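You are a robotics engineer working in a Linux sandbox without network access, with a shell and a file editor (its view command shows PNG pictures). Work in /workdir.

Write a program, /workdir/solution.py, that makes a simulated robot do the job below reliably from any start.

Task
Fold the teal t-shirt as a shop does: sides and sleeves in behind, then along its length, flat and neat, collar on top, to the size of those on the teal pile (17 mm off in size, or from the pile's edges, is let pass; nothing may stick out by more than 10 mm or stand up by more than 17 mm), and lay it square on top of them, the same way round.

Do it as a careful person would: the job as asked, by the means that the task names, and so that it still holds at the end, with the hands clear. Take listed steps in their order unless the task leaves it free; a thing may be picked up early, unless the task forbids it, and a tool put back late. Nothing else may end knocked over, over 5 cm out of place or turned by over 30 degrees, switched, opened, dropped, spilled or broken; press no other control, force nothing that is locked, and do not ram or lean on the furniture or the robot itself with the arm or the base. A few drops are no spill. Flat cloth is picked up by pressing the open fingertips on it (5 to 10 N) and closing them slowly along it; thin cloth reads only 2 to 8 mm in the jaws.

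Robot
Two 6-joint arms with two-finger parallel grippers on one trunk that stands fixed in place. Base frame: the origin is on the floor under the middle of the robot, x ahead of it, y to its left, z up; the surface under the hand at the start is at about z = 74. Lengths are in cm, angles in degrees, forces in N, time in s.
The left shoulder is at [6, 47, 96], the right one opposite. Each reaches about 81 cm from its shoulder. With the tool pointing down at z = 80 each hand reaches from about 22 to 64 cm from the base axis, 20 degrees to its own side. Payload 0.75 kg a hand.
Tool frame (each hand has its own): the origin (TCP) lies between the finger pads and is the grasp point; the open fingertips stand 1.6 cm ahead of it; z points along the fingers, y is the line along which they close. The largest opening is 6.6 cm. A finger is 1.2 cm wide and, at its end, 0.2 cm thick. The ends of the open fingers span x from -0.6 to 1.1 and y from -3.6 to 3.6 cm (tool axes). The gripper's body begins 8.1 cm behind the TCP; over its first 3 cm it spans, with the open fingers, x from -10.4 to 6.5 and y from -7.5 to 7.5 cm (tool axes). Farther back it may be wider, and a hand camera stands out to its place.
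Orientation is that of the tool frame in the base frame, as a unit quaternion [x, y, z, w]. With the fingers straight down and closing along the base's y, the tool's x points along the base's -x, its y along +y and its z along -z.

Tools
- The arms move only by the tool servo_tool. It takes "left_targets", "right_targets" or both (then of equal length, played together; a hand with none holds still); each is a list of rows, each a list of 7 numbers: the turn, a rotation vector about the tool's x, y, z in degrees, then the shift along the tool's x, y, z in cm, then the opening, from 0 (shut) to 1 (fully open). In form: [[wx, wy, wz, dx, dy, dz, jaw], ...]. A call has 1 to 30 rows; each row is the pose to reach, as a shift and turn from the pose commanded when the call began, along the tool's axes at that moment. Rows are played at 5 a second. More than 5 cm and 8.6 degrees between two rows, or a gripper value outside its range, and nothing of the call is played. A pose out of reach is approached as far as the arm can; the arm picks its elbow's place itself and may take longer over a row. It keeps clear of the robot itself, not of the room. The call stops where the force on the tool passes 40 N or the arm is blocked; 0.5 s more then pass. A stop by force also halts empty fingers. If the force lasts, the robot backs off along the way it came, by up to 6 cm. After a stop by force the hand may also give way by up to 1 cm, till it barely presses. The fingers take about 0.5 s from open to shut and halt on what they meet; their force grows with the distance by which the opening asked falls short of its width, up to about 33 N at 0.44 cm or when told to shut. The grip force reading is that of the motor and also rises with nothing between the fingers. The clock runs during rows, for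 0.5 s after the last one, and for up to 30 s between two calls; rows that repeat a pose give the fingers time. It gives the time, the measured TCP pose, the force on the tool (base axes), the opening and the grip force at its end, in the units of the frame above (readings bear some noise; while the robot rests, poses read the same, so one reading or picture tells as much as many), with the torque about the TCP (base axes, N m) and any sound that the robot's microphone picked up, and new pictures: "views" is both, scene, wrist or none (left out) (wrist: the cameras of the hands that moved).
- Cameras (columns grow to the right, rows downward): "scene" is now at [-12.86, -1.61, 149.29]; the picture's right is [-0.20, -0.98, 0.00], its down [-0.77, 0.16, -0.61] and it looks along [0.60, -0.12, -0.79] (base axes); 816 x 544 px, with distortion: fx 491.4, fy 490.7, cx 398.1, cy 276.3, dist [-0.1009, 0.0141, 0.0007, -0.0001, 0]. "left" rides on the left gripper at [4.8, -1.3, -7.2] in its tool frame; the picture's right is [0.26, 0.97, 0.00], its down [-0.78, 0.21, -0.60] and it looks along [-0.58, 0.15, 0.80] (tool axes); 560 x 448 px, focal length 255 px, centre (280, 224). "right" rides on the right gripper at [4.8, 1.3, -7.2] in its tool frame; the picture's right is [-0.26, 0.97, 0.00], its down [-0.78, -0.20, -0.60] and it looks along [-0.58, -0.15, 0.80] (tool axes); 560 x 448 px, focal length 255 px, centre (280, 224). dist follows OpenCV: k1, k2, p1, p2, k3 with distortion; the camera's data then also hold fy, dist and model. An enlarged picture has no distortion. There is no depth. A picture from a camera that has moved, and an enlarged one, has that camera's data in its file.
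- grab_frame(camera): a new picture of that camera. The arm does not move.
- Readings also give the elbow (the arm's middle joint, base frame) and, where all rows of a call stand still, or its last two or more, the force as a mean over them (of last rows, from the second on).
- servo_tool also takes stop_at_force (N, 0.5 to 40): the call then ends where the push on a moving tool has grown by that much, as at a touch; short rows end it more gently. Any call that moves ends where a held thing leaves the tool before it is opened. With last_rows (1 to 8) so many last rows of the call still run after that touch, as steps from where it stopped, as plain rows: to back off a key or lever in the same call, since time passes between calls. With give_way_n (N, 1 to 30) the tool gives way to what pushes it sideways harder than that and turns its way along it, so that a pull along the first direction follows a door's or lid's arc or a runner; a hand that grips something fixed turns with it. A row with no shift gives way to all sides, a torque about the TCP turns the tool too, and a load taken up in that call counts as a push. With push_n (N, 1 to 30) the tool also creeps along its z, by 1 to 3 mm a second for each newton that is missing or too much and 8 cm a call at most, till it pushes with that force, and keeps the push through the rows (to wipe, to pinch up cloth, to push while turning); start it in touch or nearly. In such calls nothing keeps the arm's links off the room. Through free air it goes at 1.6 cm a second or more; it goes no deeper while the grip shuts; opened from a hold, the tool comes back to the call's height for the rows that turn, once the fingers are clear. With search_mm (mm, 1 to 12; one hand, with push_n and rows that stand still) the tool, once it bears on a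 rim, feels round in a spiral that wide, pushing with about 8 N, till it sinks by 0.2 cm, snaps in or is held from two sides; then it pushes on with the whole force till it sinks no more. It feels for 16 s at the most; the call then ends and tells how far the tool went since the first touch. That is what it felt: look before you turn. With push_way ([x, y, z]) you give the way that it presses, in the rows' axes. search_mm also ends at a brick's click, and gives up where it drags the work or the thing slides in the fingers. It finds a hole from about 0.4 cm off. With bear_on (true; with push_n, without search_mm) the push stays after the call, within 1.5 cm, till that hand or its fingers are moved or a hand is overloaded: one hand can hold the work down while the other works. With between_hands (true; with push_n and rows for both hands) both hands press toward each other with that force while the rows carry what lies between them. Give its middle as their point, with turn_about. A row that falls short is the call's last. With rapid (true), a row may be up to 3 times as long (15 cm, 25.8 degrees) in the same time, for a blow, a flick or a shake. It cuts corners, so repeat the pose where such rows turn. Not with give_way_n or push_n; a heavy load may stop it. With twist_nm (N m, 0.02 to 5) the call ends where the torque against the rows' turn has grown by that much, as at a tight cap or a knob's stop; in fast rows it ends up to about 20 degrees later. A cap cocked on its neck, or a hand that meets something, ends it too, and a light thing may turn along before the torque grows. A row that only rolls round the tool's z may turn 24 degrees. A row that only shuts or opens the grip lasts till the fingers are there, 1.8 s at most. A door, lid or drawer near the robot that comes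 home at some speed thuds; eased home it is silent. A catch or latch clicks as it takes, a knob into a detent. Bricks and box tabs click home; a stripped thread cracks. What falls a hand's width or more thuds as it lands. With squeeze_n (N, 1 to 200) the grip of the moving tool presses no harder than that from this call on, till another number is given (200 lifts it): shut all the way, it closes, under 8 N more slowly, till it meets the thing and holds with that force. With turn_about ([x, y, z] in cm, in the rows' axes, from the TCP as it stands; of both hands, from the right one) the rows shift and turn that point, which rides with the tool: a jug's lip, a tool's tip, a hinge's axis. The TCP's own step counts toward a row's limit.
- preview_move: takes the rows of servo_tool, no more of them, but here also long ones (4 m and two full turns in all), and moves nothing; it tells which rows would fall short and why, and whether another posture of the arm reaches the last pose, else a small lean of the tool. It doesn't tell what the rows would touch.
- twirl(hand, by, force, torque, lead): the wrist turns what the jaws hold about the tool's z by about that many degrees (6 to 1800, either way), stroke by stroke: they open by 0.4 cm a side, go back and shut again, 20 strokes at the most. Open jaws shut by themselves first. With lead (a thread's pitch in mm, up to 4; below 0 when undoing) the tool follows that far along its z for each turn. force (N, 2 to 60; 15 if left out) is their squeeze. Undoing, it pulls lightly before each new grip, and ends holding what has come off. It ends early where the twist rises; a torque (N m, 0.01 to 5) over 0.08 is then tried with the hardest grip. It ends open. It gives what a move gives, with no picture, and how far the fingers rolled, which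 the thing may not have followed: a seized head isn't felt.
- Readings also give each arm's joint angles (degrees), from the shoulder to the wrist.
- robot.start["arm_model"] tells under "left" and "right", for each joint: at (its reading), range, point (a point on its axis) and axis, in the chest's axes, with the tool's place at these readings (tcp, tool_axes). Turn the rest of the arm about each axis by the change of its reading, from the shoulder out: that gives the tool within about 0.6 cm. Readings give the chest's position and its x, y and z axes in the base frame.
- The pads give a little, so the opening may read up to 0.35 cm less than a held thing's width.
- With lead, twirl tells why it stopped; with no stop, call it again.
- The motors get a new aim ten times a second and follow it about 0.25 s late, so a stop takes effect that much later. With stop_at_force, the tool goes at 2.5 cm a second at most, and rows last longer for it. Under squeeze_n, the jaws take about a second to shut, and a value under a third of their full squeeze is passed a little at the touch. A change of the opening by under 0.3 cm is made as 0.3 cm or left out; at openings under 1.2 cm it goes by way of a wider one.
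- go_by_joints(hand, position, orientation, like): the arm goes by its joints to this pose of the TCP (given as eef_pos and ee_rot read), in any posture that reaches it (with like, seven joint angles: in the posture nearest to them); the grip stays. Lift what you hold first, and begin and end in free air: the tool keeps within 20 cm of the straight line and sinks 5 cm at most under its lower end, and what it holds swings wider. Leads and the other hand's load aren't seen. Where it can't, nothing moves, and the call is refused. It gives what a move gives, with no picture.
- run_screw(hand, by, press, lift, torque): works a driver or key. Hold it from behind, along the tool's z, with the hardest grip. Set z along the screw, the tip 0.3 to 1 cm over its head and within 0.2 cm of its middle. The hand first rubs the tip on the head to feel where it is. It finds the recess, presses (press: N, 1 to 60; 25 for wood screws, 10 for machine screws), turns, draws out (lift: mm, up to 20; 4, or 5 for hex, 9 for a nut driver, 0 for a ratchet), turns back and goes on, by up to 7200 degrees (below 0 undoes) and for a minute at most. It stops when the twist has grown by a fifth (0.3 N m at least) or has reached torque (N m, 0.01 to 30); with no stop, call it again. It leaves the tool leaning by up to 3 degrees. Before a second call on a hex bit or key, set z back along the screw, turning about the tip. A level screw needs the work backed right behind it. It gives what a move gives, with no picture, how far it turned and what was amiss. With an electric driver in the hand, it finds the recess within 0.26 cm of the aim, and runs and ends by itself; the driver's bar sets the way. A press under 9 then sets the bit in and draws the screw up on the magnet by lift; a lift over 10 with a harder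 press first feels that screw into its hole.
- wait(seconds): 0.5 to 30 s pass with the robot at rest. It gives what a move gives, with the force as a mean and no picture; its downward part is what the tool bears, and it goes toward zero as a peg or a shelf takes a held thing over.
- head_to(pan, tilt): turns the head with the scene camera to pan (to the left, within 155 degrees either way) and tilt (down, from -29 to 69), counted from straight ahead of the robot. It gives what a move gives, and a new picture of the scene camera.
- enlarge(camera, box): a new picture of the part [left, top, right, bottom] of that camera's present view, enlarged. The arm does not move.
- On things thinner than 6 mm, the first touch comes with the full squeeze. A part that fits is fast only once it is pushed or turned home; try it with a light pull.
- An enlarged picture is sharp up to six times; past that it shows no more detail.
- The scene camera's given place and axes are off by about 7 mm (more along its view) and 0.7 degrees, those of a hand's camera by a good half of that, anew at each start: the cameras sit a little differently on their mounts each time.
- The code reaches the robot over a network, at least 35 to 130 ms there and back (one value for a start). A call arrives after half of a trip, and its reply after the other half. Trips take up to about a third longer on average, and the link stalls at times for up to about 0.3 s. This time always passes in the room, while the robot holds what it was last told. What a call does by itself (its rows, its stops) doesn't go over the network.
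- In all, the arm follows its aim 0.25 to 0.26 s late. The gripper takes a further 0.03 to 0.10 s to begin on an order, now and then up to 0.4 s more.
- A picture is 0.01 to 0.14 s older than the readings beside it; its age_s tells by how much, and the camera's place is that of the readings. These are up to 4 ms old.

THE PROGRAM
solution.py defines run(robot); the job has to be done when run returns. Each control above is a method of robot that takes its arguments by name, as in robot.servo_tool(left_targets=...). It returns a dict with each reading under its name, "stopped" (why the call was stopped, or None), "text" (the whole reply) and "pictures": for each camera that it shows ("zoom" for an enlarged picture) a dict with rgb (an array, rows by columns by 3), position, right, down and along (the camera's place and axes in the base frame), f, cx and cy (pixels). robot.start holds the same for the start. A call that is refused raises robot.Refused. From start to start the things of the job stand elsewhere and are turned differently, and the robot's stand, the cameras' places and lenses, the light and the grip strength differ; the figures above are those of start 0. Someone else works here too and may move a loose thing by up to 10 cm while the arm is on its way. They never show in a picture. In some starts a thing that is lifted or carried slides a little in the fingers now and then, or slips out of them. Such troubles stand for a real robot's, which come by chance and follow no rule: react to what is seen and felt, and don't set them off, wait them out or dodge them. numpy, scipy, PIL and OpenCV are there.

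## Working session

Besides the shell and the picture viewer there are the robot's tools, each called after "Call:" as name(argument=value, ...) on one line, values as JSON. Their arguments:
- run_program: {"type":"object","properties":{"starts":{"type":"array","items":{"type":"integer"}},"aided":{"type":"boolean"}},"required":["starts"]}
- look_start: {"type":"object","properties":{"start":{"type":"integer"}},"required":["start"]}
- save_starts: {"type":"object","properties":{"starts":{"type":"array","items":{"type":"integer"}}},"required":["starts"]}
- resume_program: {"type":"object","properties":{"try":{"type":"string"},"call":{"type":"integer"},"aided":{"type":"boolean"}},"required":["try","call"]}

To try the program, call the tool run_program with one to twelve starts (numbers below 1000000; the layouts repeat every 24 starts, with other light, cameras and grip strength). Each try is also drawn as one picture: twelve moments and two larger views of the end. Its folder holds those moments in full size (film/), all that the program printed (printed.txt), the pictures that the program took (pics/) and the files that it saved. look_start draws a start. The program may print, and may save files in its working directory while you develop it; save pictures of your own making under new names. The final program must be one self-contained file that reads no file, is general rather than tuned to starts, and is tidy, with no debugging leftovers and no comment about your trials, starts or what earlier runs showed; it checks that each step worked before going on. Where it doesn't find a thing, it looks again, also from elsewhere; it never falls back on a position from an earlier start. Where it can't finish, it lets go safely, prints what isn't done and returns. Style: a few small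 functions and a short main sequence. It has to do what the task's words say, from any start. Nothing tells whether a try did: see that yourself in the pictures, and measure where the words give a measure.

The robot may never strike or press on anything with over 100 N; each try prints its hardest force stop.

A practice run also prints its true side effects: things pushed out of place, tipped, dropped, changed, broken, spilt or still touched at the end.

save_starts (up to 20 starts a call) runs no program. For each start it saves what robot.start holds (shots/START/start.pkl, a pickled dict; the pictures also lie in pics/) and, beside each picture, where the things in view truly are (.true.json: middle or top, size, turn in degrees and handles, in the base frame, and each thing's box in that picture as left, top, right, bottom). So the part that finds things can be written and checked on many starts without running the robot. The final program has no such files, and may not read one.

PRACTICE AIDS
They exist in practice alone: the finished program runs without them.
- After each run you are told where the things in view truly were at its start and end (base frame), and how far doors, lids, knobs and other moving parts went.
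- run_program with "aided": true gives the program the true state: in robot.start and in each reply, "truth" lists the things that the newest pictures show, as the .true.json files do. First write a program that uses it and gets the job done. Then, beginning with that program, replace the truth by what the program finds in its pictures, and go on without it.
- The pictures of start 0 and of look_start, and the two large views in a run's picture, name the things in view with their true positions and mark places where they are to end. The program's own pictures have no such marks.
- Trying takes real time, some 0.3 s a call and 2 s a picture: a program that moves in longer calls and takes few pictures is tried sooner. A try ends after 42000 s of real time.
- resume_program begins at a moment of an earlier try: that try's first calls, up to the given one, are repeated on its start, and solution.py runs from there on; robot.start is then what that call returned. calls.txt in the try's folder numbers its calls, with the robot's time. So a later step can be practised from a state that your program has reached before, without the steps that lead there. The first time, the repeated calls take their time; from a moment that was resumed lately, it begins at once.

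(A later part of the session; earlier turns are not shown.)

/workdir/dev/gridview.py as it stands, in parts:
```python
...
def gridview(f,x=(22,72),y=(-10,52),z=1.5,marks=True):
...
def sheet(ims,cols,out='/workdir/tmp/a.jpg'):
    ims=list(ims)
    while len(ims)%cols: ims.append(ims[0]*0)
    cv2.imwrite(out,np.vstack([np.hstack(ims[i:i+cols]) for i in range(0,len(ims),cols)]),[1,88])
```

```bash
cd /workdir; cat dev/b5.py; cat dev/hooks.py; cat dev/mont.py; cat dev/gridview.py
```

```text
import sys; sys.path.insert(0,'/workdir/dev')
from hooks import *
from core import *
from hooks import log, dump
K=START%12
HEMSWEEP=K in (2,5,9); PREDRAG=bool(K%2); ARCH=(10,6.5,14)[K%3]; BITE=(2.6,3.8)[(K//2)%2]; TILT=(6,14)[(K//4)%2]
HANDS=('right','left'); PTS,NRM=along(SHAPE); FOLD=9.3
def need(ok,why):
    if not ok: raise Trouble(why)
def look(eye,pile,tag,height=.3):
    view=eye.from_above(height=height)
    o=outlines(teal(view)&~filled(pile,1.0))[0]
    dump(tag,view,o,truth(eye.reply),eye.error); log(tag,'area',round(area(o)))
    return view,o
def close_up(eye,c,tag):
    dump(tag,eye.picture([at(c+[a,b],z) for a in(-16,16) for b in(-18,18) for z in (0,6)])['rgb'])
def across(o,p):
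    into=inward(o,p); return p+2.6*into,angle(into)+90
def insist(arms,grip,spots,**k):
    for n in range(3):
        if grip(spots,**k): return
        log('MISS',{h:arms.opening(h) for h in spots}); arms.release(*spots)
        spots={h:(xy-.7*way(d)*(grip==arms.gather),d) for h,(xy,d) in spots.items()}
    raise Trouble('no grip')
def drag(arms,A,B,H=54):
    A,B=np.array(A,float),np.array(B,float); p,R,_=arms.aim['left']
    top=(at(A,H),tool(bearing('left',A),45),0); M=B-8*unit(B-A)
    need(arms.move({'left':[(p+12*UP,R,0),top,top]}) and
         arms.move({'left':[(at(M,6),tool(bearing('left',M),10),0),(at(B,2.5),tool(bearing('left',B)),0)]}) and arms.holds('left'),'drag')
def lay2(arms,top,end,H,stretch,drop=0,gap=None):
    gap=arms.place('left')-arms.place('right'); D=norm(gap)+stretch; log('D',D)
    def poses(v,height):
        pts={'right':np.array(v[:2],float),'left':v[:2]+D*way(v[2])}
        return {h:(at(pts[h],height),arms.upright(h,pts[h],wrap(v[2]-angle(gap)),v[2]+90,18),0) for h in HANDS}
    top,end=np.array(top,float),np.array(end,float)
    a=poses(top,H); a2=poses(top+.04*(end-top),H-drop); b=poses(top+.88*(end-top),4.5); c=poses(end,1.5)
    need(arms.move({h:[arms.shifted(h,10*UP),a[h],a[h]] for h in HANDS},views='scene') and arms.move({h:[a2[h],b[h],c[h]] for h in HANDS},step=3.6) and all(map(arms.holds,HANDS)),'lay')
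def parts(o,F,side=1):
    k=(PTS[:,1]>-9)&(abs(PTS[:,0])<16); top,ok1=refit(o,F,PTS[k],NRM[k])
    k=(PTS[:,1]<-24)&(PTS[:,0]*side>2); low,ok2=refit(o,F,PTS[k],NRM[k])
    k2=norm(PTS[k]-[16.3*side,-43.5])<7
    k=(PTS[:,1]>-20)&(PTS[:,0]*side>15); arm,ok3=refit(o,F,PTS[k],NRM[k])
    log('parts',np.round([*top.origin,top.heading,ok1.mean(),*low.origin,low.heading,ok2.mean(),ok2[k2].mean(),arm.heading,ok3.mean()],2))
    return top,low,arm,ok1.mean()>.5 and ok2[k2].mean()>.6 and ok3.mean()>.6
def fold_over(arms,goals,toward,lean,floor,arch,**k):
    paths={}
    for h,(xy,spin) in goals.items():
        p=arms.place(h); R=norm(xy-p)/2; H=min(arch,.65*R+1.5); f=min(.35,H/4/R); paths[h]=[]
        for t,z in ((f,H+floor/2),(1-f,H+floor/2),(1,floor+.6)):
            q=p+(xy-p)*t; paths[h].append((at(q,z),arms.upright(h,q,spin*t,toward,lean*t),0))
    need(arms.move(paths,step=2.5,views='both'),'fold'); arms.settle(*goals)
def diagonal(arms,eye,pile,o,target):
    "hang by a corner, take the tail, lay out; returns the frame or the next corner"
    for n in range(2):
        insist(arms,arms.pinch,{'left':across(o,target)}); drag(arms,(29,-6),(49,50))
        _,o=look(eye,pile,'held'); d=norm(o-[49,50]); target=o[d.argmax()]; log('length',d.max())
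        if d.max()>47.5: break
        if n==0: arms.release('left')
    insist(arms,arms.pinch,{'right':across(o,target)})
    lay2(arms,(62,-1,90),(29,0,86),36,2); arms.release('left')
    view,o=look(eye,pile,'diag'); F,ok=fit(o,SHAPE,range(15,70,3)); log('fit',F.origin,F.heading,ok.mean(),neckline(view,F))
    need(ok.mean()>.27,'no diag fit'); return F
def flip(arms,eye,pile,y0):
    view,o=look(eye,pile,'flip'); F,ok=fit(o,SHAPE,range(50,100,3)); log('fit',F.origin,F.heading,ok.mean())
    need(ok.mean()>.27,'no flip fit'); top,low,arm,good=parts(o,F); face=neckline(view,top); log('face',face,neckline(view,F))
    return o,top,low,good,max(face,neckline(view,F))>.022
def spread(arms,eye,pile,o,y0):
    insist(arms,arms.pinch,{'left':across(o,o[norm(o-SHOULDER['left'][:2]).argmin()])}); drag(arms,(62,46),(30,4)); arms.release('left')
    _,o=look(eye,pile,'cigar'); F=diagonal(arms,eye,pile,o,o[norm(o-[30,4]).argmax()])
    insist(arms,arms.pinch,{'left':(F(12,-4.8),F.heading-90)})
    for n in range(3):
        lay2(arms,(65,y0-6,76),(27.5,y0+2,79),42,1.0,3); arms.release(*HANDS)
        o,top,low,good,face=flip(arms,eye,pile,y0)
        if face and (good or n==2): return top,low
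        p=o[norm(o-low(19,-46)).argmin()]; into=inward(o,p)
        insist(arms,arms.pinch,{'right':(p+2.6*into,low.heading-90),'left':(top(12,-4.8),top.heading-90)})
    raise Trouble('not flat')
def near_side(arms,top,low,y0,heading=85):
    if HEMSWEEP: m=FOLD; insist(arms,arms.gather,{'right':(low(m,-43.5+2.8),low.heading+180)},tilt=12)
    else: m=16.3-2.8; insist(arms,arms.gather,{'right':(low(m,-41.6),low.heading-90)})
    insist(arms,arms.pinch,{'left':(top(FOLD,-3.9),top.heading-90)})
    line=heading-np.degrees(np.arctan2(m-FOLD+2.3-2.3*HEMSWEEP,37.7)); x=28+(13.5-m)
    lay2(arms,(x+37,y0-5,line-2),(x,y0,line),41,.7,5)
    if HEMSWEEP: arms.release(*HANDS,toward={'left':heading+90,'right':heading+180}); return
    skew=wrap(arms.closing['right']-low.heading+90)
    fold_over(arms,{'right':(arms.pose('right')[0][:2]+(2*(m-FOLD)+.7)*way(heading-90),2*skew)},heading-90,10,.6,10)
    arms.release(*HANDS,toward={'left':heading+90,'right':heading-90})
def side_line(l,side,lo,hi):
    "lateral = a + b*down of one long edge"
    ds=np.arange(lo,hi,1.); xs=[side*max(side*l[abs(l[:,1]-d)<.6,0],default=0) for d in ds]
    b,a=np.polyfit(ds,xs,1); log('edge',side,np.round(xs[::3],1)); return a,b
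def far_side(arms,eye,pile):
    view,o=look(eye,pile,'oneside'); F,ok=fit(o,SHAPE,range(64,100,3)); log('fit',F.origin,F.heading,ok.mean())
    top,low,arm,good=parts(o,F); log('face',neckline(view,top)); close_up(eye,F(0,-22),'z_oneside')
    a,b=side_line(F.local(o),-1,-38,-5); line=Frame(F(a+18.6,0),F.heading-np.degrees(np.arctan(b))+.7)
    spots={'right':(low(16.3-2.8,-41.6),low.heading-90),'left':(arm(21.4,-11.3),arm.heading-122)}
    insist(arms,arms.gather,spots); goals={}
    for h in HANDS:
        u,v=line.local(arms.place(h)); goals[h]=line(-u-.6,v),np.clip(2*wrap(line.heading-90-arms.closing[h]),-90,90)
    fold_over(arms,goals,line.heading+90,25,1.0,9); arms.release(*HANDS,toward={h:line.heading+90 for h in HANDS})
def box(o,heading):
    "frame at the middle of the collar end, length, width"
    F=Frame(o.mean(0),heading)
    for _ in range(2):
        l=F.local(o); lo,hi=l[:,1].min(),l[:,1].max(); (a1,b1),(a2,b2)=(side_line(l,s,lo+3.5,hi-4) for s in (-1,1))
        F=Frame(F((a1+a2)/2,0),F.heading-np.degrees(np.arctan((b1+b2)/2)))
    l=F.local(o); hi=l[:,1].max(); lo=np.median(l[(abs(l[:,0])<2.5)&(l[:,1]<0),1]); log('box',F(0,hi),F.heading,hi-lo,a2-a1,np.ptp(l,axis=0))
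    return Frame(F(0,hi),F.heading),hi-lo,a2-a1
def half(arms,eye,pile):
    view,o=look(eye,pile,'strip',.6); F,L,W=box(o,85); close_up(eye,F(0,-22),'z_strip'); H=F.heading
    insist(arms,arms.gather,{'left':(F(0,-L+2.8),H+180)})
    if PREDRAG:
        by=max(0,(F(0,-23)[1]-1)); q=F(0,-L+2.8-by+1.6)
        need(arms.move({'left':[(at(q+.75*by*way(H),5),arms.upright('left',q),0),(at(q,7),arms.upright('left',q),0)]},step=2.2,views='scene'),'predrag')
        F=Frame(F(0,-by),H)
    fold_over(arms,{'left':(F(0,-(2*22.9+.9-L)-2.8-.3),0)},H,25,1.5,ARCH); arms.release('left',toward={'left':H})
    view,o=look(eye,pile,'half',1.0); F,L,W=box(o,H); close_up(eye,F(0,-11),'z_half')
    if norm(F(0,-L)-SHOULDER['right'][:2])>63:
        insist(arms,arms.gather,{'left':(F(0,-L+BITE),F.heading+180)},opening=BITE+2,tilt=6)
        q=np.array([36.,3]); d=angle(q-arms.place('left'))
        need(arms.move({'left':[(at(q,1.8),arms.upright('left',q,wrap(d-180-F.heading),d,15),0)]},step=2.2),'drag'); arms.release('left',toward={'left':d})
        view,o=look(eye,pile,'dragged',1.0); F,L,W=box(o,d-180); close_up(eye,F(0,-11),'z_dragged')
    return F,L
def carry(arms,F,L,P):
    H=F.heading; insist(arms,arms.gather,{'right':(F(0,-L+BITE),H+180)},opening=BITE+2,tilt=TILT)
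    ell=L-BITE; back=P.heading+180; end=P(0,-22.9/2-L/2+BITE); p=arms.place('right'); spin=wrap(P.heading-arms.closing['right'])
    S=end-(ell+1)*way(back); q=p+.6*ell*way(H)
    up=lambda xy,z,sp,lean:(at(xy,z),arms.upright('right',xy,sp,back,lean),0)
    path=[up(q,ell,0,0),up(q,ell+9,0,0),up(S,ell+9,spin,0),up(S,ell+9,spin,0)]; path2=[up(S,ell+5,spin,0),up(end-3*way(back),4.2+4,spin,20),up(end,4.2+1.3,spin,20)]
    need(arms.move({'right':path},step=3,views='both') and arms.move({'right':path2},step=2.5,views='both'),'carry'); arms.settle('right')
    arms.release('right',toward={'right':back})
def run(robot):
    log('variant',dict(HEMSWEEP=HEMSWEEP,PREDRAG=PREDRAG,ARCH=ARCH,BITE=BITE,TILT=TILT))
    arms=Arms(robot); arms.park('left','right'); eye=Eye(robot); eye.calibrate(arms); log('err',eye.error)
    view=eye.from_above(); o,pile=split_heap_and_pile(teal(view)); dump('start',view,o,pile,eye.reply.get('truth'),eye.scene,eye.error,eye.first.get('truth'))
    ts=[t for t in robot.start['truth']+eye.first['truth']+eye.reply['truth'] if 'folded' in t['name']]
    t=max(ts,key=lambda t:t['centre'][2]) if ts else dict(centre=np.append(pile.mean(0),77),yaw=-90); h=t['yaw']+90
    P=Frame(t['centre'][:2]+11.45*way(h),h); y0=max(3,pile[:,1].max()+6); close_up(eye,P(0,-11),'z_pile')
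    try:
        top,low=spread(arms,eye,pile,o,y0); near_side(arms,top,low,y0); far_side(arms,eye,pile); F,L=half(arms,eye,pile); carry(arms,F,L,P)
    except Trouble as e: log('TROUBLE',e); print(e); arms.release(*HANDS)
    dump('end',eye.from_above(height=6),truth(eye.reply)); close_up(eye,P(0,-11),'z_end')
    for n,d in enumerate((180,90)):
        q=P(0,-11.5)+(20,17)[n]*way(P.heading+d); q[0]=max(q[0],27)
        arms.move({'right':[(at(q,22),tool(P.heading+d+180),1),(at(q,13),tool(P.heading+d+180),1)]},step=8,views='wrist')
    arms.park('right')
import os,pickle,time,numpy as np,cv2
import core
from scipy.spatial.transform import Rotation
START=int(os.getcwd().split('start')[-1].split('_')[0]) if 'start' in os.getcwd() else -1
T0=time.time(); LOG=open('log.txt','w'); N=[0]
np.set_printoptions(suppress=True,linewidth=200,precision=2)
def log(*a):
    if a and isinstance(a[0],str) and a[0]=='move':
        arms=a[1]; r=arms.reply; s=f"  t={r['time']:.1f}"
        for h in a[2]:
            p,R=arms.pose(h); q,Q,j=arms.aim[h]
            s+=f" | {h[0]} {np.round(q-[0,0,74],1)} e{np.round(p-q,1)} lean{np.degrees(np.arccos(np.clip(-Q[2,2],-1,1))):.0f} F{np.round(r[h+'_ft_force']).astype(int)} o{r[h+'_opening']:.2f} g{r[h+'_gripper_force']:.0f}"
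        extra=[l for l in r['text'].split('\n') if not l.startswith(('time','left_','right_','chest','head','left joints','right joints'))]
        print(s,*extra,file=LOG,flush=True)
    else: print(f'[{time.time()-T0:.0f}]',*a,file=LOG,flush=True)
def dump(tag,*a):
    N[0]+=1; name=f'{N[0]:02d}_{tag}'
    if isinstance(a[0],np.ndarray) and a[0].ndim==3:
        cv2.imwrite(name+'.png',a[0][...,::-1]); a=a[1:]
    pickle.dump(a,open(name+'.pkl','wb')); log('dump',name)
core.log=log; core.dump=dump
def truth(rep):
    for t in rep.get('truth',[]):
        if t['name']=='teal t-shirt': return t
import sys,cv2,numpy as np,glob
def mont(files,cols,w,out='/workdir/tmp/a.jpg',crop=None):
    ims=[]
    for f in files:
        im=cv2.imread(f) if isinstance(f,str) else f
        if crop: im=im[crop[1]:crop[3],crop[0]:crop[2]]
        h=int(w*.72); s=min(w/im.shape[1],h/im.shape[0]); im=cv2.resize(im,None,fx=s,fy=s,interpolation=cv2.INTER_AREA)
        c=np.zeros((h,w,3),'u1'); c[:im.shape[0],:im.shape[1]]=im[:h,:w]
        if isinstance(f,str): cv2.putText(c,f.split('runs/')[-1].replace('pics/','').replace('start','s')[:-4],(3,14),0,.45,(0,0,255),1)
        ims.append(c)
    while len(ims)%cols: ims.append(ims[0]*0)
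    cv2.imwrite(out,np.vstack([np.hstack(ims[i:i+cols]) for i in range(0,len(ims),cols)]),[1,88])
if __name__=='__main__':
    mont(sys.argv[3:],int(sys.argv[1]),int(sys.argv[2]))
import sys,cv2,numpy as np,pickle
sys.path.insert(0,'/workdir/dev')
from core import *
def gridview(f,x=(22,72),y=(-10,52),z=1.5,marks=True):
    im=cv2.imread(f) if isinstance(f,str) else f.copy()
    a=to_map((x[1],y[1])).astype(int); b=to_map((x[0],y[0])).astype(int)
    im=cv2.resize(im[a[1]:b[1],a[0]:b[0]],None,fx=z,fy=z,interpolation=cv2.INTER_CUBIC)
    P=lambda xy: tuple(np.int32(np.round((to_map(xy)-a)*z)).tolist())
    for X in range(int(np.ceil(x[0]/5)*5),x[1]+1,5):
        cv2.putText(im,str(X),(2,P((X,0))[1]+4),0,.4,(0,0,0),1)
        for Y in range(int(np.ceil(y[0]/5)*5),y[1]+1,5): cv2.circle(im,P((X,Y)),1,(0,0,255),-1)
    for Y in range(int(np.ceil(y[0]/5)*5),y[1]+1,5): cv2.putText(im,str(Y),(P((0,Y))[0]-8,12),0,.4,(0,0,0),1)
    if isinstance(f,str):
        cv2.putText(im,f.split('runs/')[-1][:-4],(25,28),0,.45,(0,0,255),1)
        if marks:
            try:
                for t in pickle.load(open(f[:-3]+'pkl','rb')):
                    if isinstance(t,dict) and 'own_corners' in t:
                        for i,c in enumerate(t['own_corners']+[t['neck']]):
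                            cv2.circle(im,P(c[:2]),3,(255,0,255),-1); cv2.putText(im,'0123n'[i],P(c[:2]),0,.5,(255,0,255),1)
            except Exception as e: pass
    return im
def sheet(ims,cols,out='/workdir/tmp/a.jpg'):
    ims=list(ims)
    while len(ims)%cols: ims.append(ims[0]*0)
    cv2.imwrite(out,np.vstack([np.hstack(ims[i:i+cols]) for i in range(0,len(ims),cols)]),[1,88])
```

```bash
cd /workdir; ls runs/013_start43 runs/013_start43/pics | head -120; cat runs/013_start43/calls.txt | tail -75
```

```text
runs/013_start43:
01_cal.pkl
02_start.pkl
02_start.png
03_z_pile.pkl
03_z_pile.png
04_cigar.pkl
04_cigar.png
05_held.pkl
05_held.png
06_diag.pkl
06_diag.png
07_flip.pkl
07_flip.png
08_oneside.pkl
08_oneside.png
09_z_oneside.pkl
09_z_oneside.png
10_strip.pkl
10_strip.png
11_z_strip.pkl
11_z_strip.png
12_half.pkl
12_half.png
13_z_half.pkl
13_z_half.png
14_end.pkl
14_end.png
15_z_end.pkl
15_z_end.png
calls.txt
film
film.png
log.txt
pics
printed.txt
solution.py

runs/013_start43/pics:
000_left.json
000_left.png
000_right.json
000_right.png
000_scene.json
000_scene.png
002_scene.json
002_scene.png
004_zoom.json
004_zoom.png
007_zoom.json
007_zoom.png
009_zoom.json
009_zoom.png
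012_zoom.json
012_zoom.png
016_zoom.json
016_zoom.png
018_zoom.json
018_zoom.png
021_zoom.json
021_zoom.png
023_zoom.json
023_zoom.png
024_zoom.json
024_zoom.png
030_left.json
030_left.png
037_zoom.json
037_zoom.png
044_left.json
044_left.png
048_zoom.json
048_zoom.png
054_right.json
054_right.png
055_scene.json
055_scene.png
060_zoom.json
060_zoom.png
066_left.json
066_left.png
067_scene.json
067_scene.png
072_zoom.json
072_zoom.png
078_right.json
078_right.png
084_left.json
084_left.png
085_scene.json
085_scene.png
087_right.json
087_right.png
087_scene.json
087_scene.png
091_zoom.json
091_zoom.png
092_zoom.json
092_zoom.png
098_left.json
098_left.png
098_right.json
098_right.png
099_left.json
099_left.png
099_right.json
099_right.png
099_scene.json
099_scene.png
103_zoom.json
103_zoom.png
104_zoom.json
104_zoom.png
110_left.json
110_left.png
111_scene.json
111_scene.png
112_left.json
112_left.png
112_scene.json
40 78.3 s servo_tool
41 79.3 s servo_tool
42 80.8 s servo_tool
43 81.8 s servo_tool
44 85.1 s servo_tool
45 88.8 s servo_tool
46 90.5 s servo_tool
47 92.1 s servo_tool
48 92.2 s enlarge
49 95.3 s servo_tool
50 96.5 s servo_tool
51 97.4 s servo_tool
52 99.6 s servo_tool
53 100.6 s servo_tool
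54 104.2 s servo_tool
55 108.5 s servo_tool
56 110.3 s servo_tool
57 113.6 s servo_tool
58 113.6 s enlarge
59 117.7 s servo_tool
60 118.9 s servo_tool
61 119.9 s servo_tool
62 121.3 s servo_tool
63 122.7 s servo_tool
64 125.7 s servo_tool
65 126.9 s servo_tool
66 127.9 s servo_tool
67 130.0 s servo_tool
68 131.0 s servo_tool
69 134.2 s servo_tool
70 138.4 s servo_tool
71 140.4 s servo_tool
72 141.2 s servo_tool
73 143.0 s servo_tool
74 146.1 s servo_tool
75 146.1 s enlarge
76 146.7 s enlarge
77 149.9 s servo_tool
78 151.1 s servo_tool
79 152.1 s servo_tool
80 153.5 s servo_tool
81 154.4 s servo_tool
82 158.3 s servo_tool
83 159.1 s servo_tool
84 160.9 s servo_tool
85 164.2 s servo_tool
86 164.3 s enlarge
87 164.5 s enlarge
88 167.5 s servo_tool
89 168.7 s servo_tool
90 169.6 s servo_tool
91 171.0 s servo_tool
92 172.0 s servo_tool
93 174.4 s servo_tool
94 178.4 s servo_tool
95 179.2 s servo_tool
96 181.0 s servo_tool
97 183.3 s servo_tool
98 183.3 s enlarge
99 183.6 s enlarge
100 186.5 s servo_tool
101 187.7 s servo_tool
102 188.6 s servo_tool
103 190.1 s servo_tool
104 191.1 s servo_tool
105 197.5 s servo_tool
106 201.1 s servo_tool
107 201.9 s servo_tool
108 203.7 s servo_tool
109 205.9 s servo_tool
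110 205.9 s enlarge
111 206.3 s enlarge
112 208.5 s servo_tool
113 210.8 s servo_tool
114 213.2 s servo_tool
```

```bash
cd /workdir; python3 dev/mont.py 3 620 runs/013_start43/*z_pile.png runs/013_start43/*z_oneside.png runs/013_start43/*z_strip.png runs/013_start43/*z_half.png runs/013_start43/*z_end.png runs/013_start40/*z_end.png
```

```text
(no output)
```

View /workdir/tmp/a.jpg

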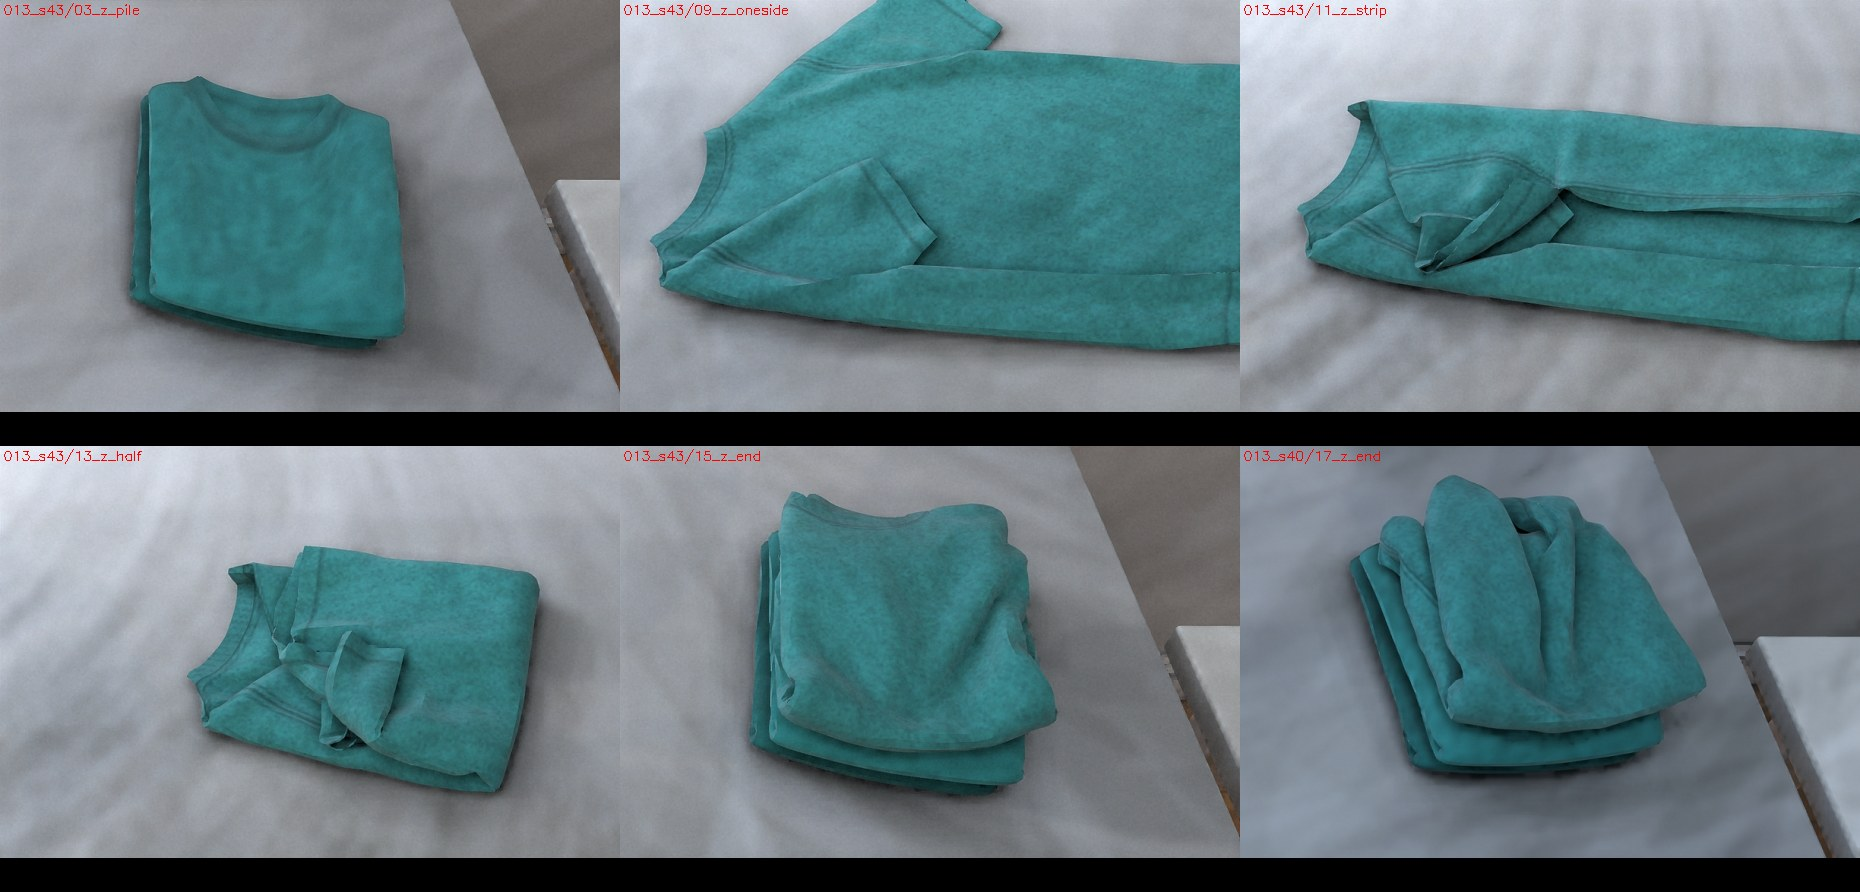

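```bash
cd /workdir; ls runs/013_start43/pics | tail -22 | grep png; ls runs/013_start40/pics | grep png | tail -16; which gcc cc g++ clang tcc; python3 -c "import numba" ; tail -22 runs/013_start43/log.txt | cut -c1-220
```

```text
116_zoom.png
117_zoom.png
123_right.png
124_right.png
124_scene.png
125_right.png
125_scene.png
129_zoom.png
130_zoom.png
131_right.png
132_right.png
113_left.png
113_scene.png
117_zoom.png
118_zoom.png
124_left.png
128_zoom.png
129_zoom.png
135_right.png
136_right.png
136_scene.png
137_right.png
137_scene.png
141_zoom.png
142_zoom.png
143_right.png
144_right.png
[3767] half area 426
[3767] edge -1 [-10.6 -10.4 -10.   -9.7  -9.2  -8.8]
[3767] edge 1 [9.4 9.4 9.3 9.3 9.6 9.6]
[3767] edge -1 [-9.8 -9.9 -9.6 -9.5 -9.3 -9.1]
[3767] edge 1 [10.  10.   9.7  9.4  9.4  9.4]
[3767] box [44.03 25.61] 78.6941979122324 24.71021731233657 19.106881680810687 [19.96 25.02]
[3769] dump 13_z_half
  t=186.5 | r [39.3  2.4  8.9] e[ 0.1 -0.1  0.8] lean14 F[-2 -2  0] o5.78 g0
  t=187.7 | r [39.3  2.4  2.7] e[0.3 0.2 0.7] lean14 F[-1  0  2] o5.78 g0
  t=188.6 | r [39.   2.2 -0.5] e[0.5 0.3 1.2] lean14 F[ 2  1 14] o5.82 g1
  t=190.1 | r [39.4  5.9 -0.9] e[0.5 0.3 1.4] lean14 F[-5 -9  7] o0.64 g18
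  t=191.1 | r [39.9  5.1  2.7] e[-0.3 -0.2 -1.8] lean14 F[ 6  9 -2] o0.61 g17
  t=197.5 | r [ 57.  -32.2  29.9] e[-0.1 -0.   0.1] lean7 F[-9 -2 -5] o0.54 g16
  t=201.1 | r [ 35.5 -28.1   5.5] e[0.3 0.2 0.6] lean16 F[1 0 2] o0.54 g16
  t=201.9 | r [ 35.2 -28.3   5.5] e[0.2 0.2 0.2] lean16 F[2 2 2] o0.54 g16
  t=203.7 | r [ 32.3 -27.7  10.5] e[-0.3 -0.3 -0.7] lean16 F[ 0 -1 -4] o2.94 g0
  t=205.9 | r [ 24. -64.  38.] e[-0.3  0.1 -0.7] lean0 F[-2  2 -2] o6.54 g0
[4204] dump 14_end
[4207] dump 15_z_end
  t=208.5 | r [ 27.  -25.9  13. ] e[0.3 0.2 0.8] lean0 F[1 1 1] o6.54 g0
  t=210.8 | r [ 47.1 -13.   13. ] e[0.  0.3 0.8] lean0 F[2 1 2] o6.54 g0
  t=213.2 | r [ 24. -64.  38.] e[-0.3  0.3 -0.7] lean0 F[-2  2 -4] o6.54 g0which: no gcc in (/usr/local/sbin:/usr/local/bin:/usr/sbin:/usr/bin:/sbin:/bin)
which: no cc in (/usr/local/sbin:/usr/local/bin:/usr/sbin:/usr/bin:/sbin:/bin)
which: no g++ in (/usr/local/sbin:/usr/local/bin:/usr/sbin:/usr/bin:/sbin:/bin)
which: no clang in (/usr/local/sbin:/usr/local/bin:/usr/sbin:/usr/bin:/sbin:/bin)
which: no tcc in (/usr/local/sbin:/usr/local/bin:/usr/sbin:/usr/bin:/sbin:/bin)
Traceback (most recent call last):
  File "<string>", line 1, in <module>
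    import numba
ModuleNotFoundError: No module named 'numba'
```

```bash
cd /workdir; python3 dev/mont.py 3 620 runs/013_start43/pics/{123_right,124_scene,124_right,125_scene,125_right,132_right}.png runs/013_start40/pics/{136_scene,136_right,135_right}.png
```

```text
(no output)
```

View /workdir/tmp/a.jpg

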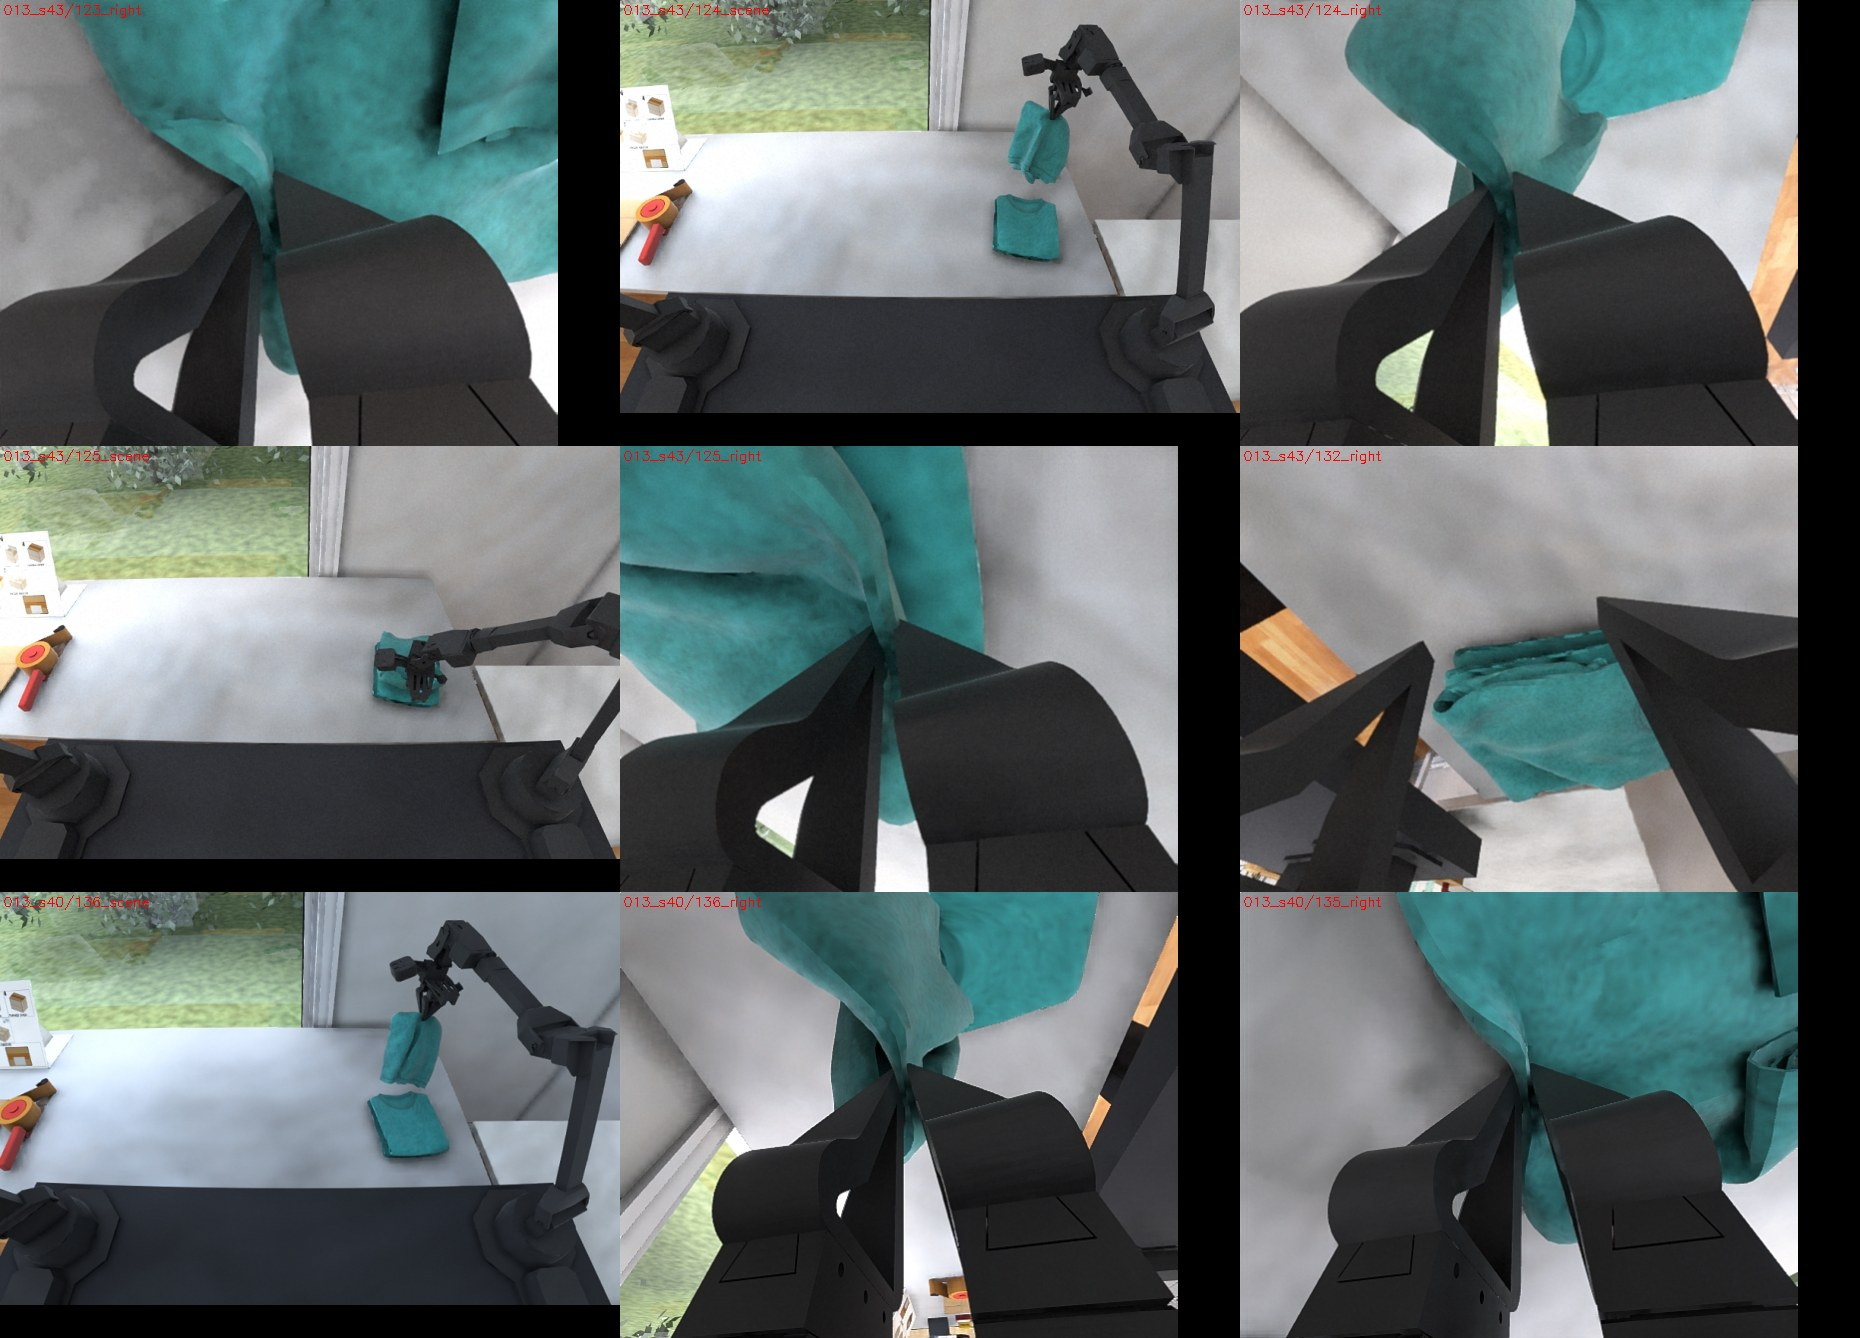

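```bash
cd /workdir; cat > tmp/v1.py <<'E'
import sys,glob; sys.path.insert(0,'/workdir/dev')
from gridview import *
ims=[]
for s in (38,41,46,47):
    fs=[f for f in sorted(glob.glob(f'runs/013_start{s}/[0-9][0-9]_*.png')) if 'z_' not in f and 'end' not in f]
    row=[gridview(f,x=(20,82),y=(-15,62),z=.5) for f in fs][:5]
    while len(row)<5: row.append(row[0]*0)
    ims+=row
sheet(ims,5)
E
python3 tmp/v1.py; for s in 36 37 38 39 40 41 42 43 44 45 46 47; do echo s$s $(grep -E "length|fit |face|TROUBLE|MISS" runs/013_start$s/log.txt | cut -d']' -f2- | sed -E 's/([0-9]\.[0-9]{3})[0-9]+/\1/g' | tr '\n' ';'); done
```

```text
s36 length 49.656; fit [50.36 37.23] 35.987 0.367 0.010; fit [45.88 42.45] 77.232 0.311; face 0.048 0.047; fit [45.66 41.99] 84.334 0.450; face 0.012 0.016; fit [44.13 46.18] 87.894 0.515; face 0.063 0.020; TROUBLE the cloth is out of reach;
s37 length 47.676; fit [50.38 35.88] 37.652 0.425 0.007; fit [45.82 43.04] 77.218 0.527; face 0.034 0.035; fit [44.6 42.02] 86.216 0.555; face 0.007;
s38 length 50.052; fit [55.41 39.54] 44.293 0.154 0.003; TROUBLE no diag fit;
s39 length 49.869; fit [49.3 38.32] 38.154 0.407 0.008; fit [44.84 44.41] 82.072 0.308; face 0.056 0.053; fit [46.31 43.47] 80.409 0.629; face 0.021 0.021; fit [45.26 45.34] 80.636 0.552; face 0.042 0.016; fit [44.27 42.25] 86.218 0.429; face 0.011; MISS {'left': 0.0}; MISS {'left': 0.0}; MISS {'left': 0.0}; TROUBLE no grip;
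s40 length 48.030; fit [52.55 34.52] 32.042 0.527 0.008; fit [45.06 43.05] 81.695 0.629; face 0.056 0.036; fit [46.18 42.56] 83.553 0.462; face 0.014;
s41 length 46.666; length 42.947; fit [48.8 46.75] 61.437 0.141 0.003; TROUBLE no diag fit;
s42 length 50.030; fit [49.25 37.13] 34.662 0.410 0.005; fit [44.42 41.63] 81.937 0.299; face 0.042 0.042; fit [46.16 41.91] 76.539 0.595; face 0.016 0.018; fit [45.42 44.27] 80.221 0.583; face 0.050 0.039; fit [43.93 43.2 ] 83.209 0.429; face 0.006;
s43 length 49.693; fit [50.93 36.79] 37.489 0.404 0.008; fit [45.85 43.47] 76.909 0.530; face 0.053 0.054; fit [45.99 42.91] 84.679 0.567; face 0.012;
s44 length 50.992; fit [50.16 37.79] 35.434 0.410 0.005; fit [44.97 43.41] 83.616 0.299; face 0.044 0.043; fit [51.08 42.67] 77.798 0.361; face 0.028 0.013; fit [49.8 39.85] 69.692 0.320; face 0.033 0.036; fit [52.27 42.32] 85.050 0.339; face 0.009; TROUBLE the cloth is out of reach;
s45 length 49.281; fit [50.68 36.95] 38.525 0.419 0.007; fit [51. 45.7] 62.770 0.370; face 0.014 0.006; fit [48.52 42.01] 75.409 0.561; face 0.020 0.012; fit [45.31 44.94] 81.813 0.635; face 0.042 0.040; TROUBLE lay;
s46 length 39.889; length 38.956; fit [54.5 41.78] 70.712 0.163 0.002; TROUBLE no diag fit;
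s47 length 46.035; length 42.933; fit [45.66 47.18] 67.382 0.172 0.001; TROUBLE no diag fit;
```

View /workdir/tmp/a.jpg

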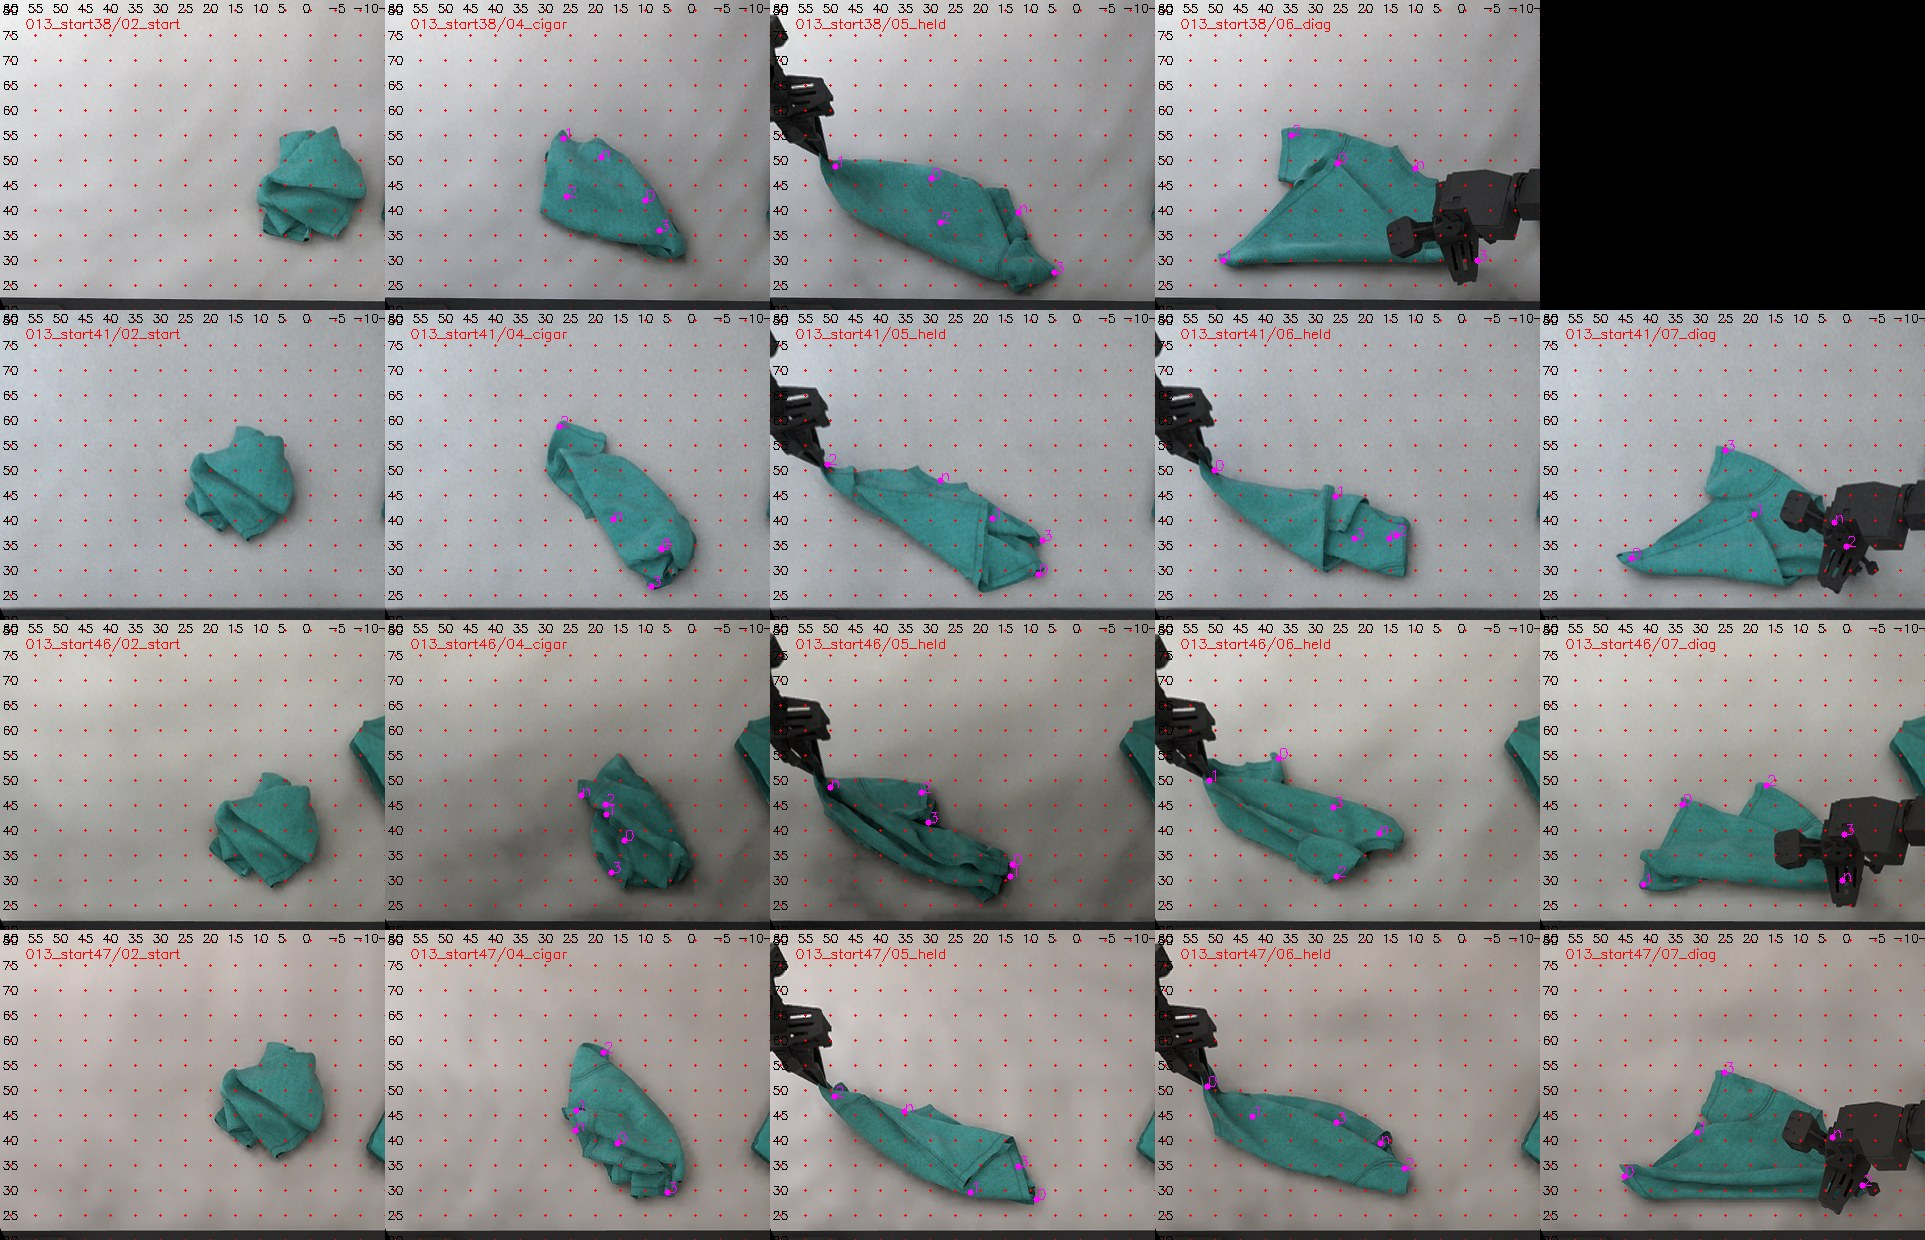

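```bash
cd /workdir; cat > tmp/v1.py <<'E'
import sys,glob; sys.path.insert(0,'/workdir/dev')
from gridview import *
ims=[]
for s in (36,39,42,44,45):
    fs=[f for f in sorted(glob.glob(f'runs/013_start{s}/[0-9][0-9]_*.png')) if 'z_' not in f and 'end' not in f][3:]
    row=[gridview(f,x=(20,78),y=(-12,55),z=.56) for f in fs][:5]
    while len(row)<5: row.append(row[0]*0)
    ims+=row
sheet(ims,5)
E
python3 tmp/v1.py
```

```text
(no output)
```

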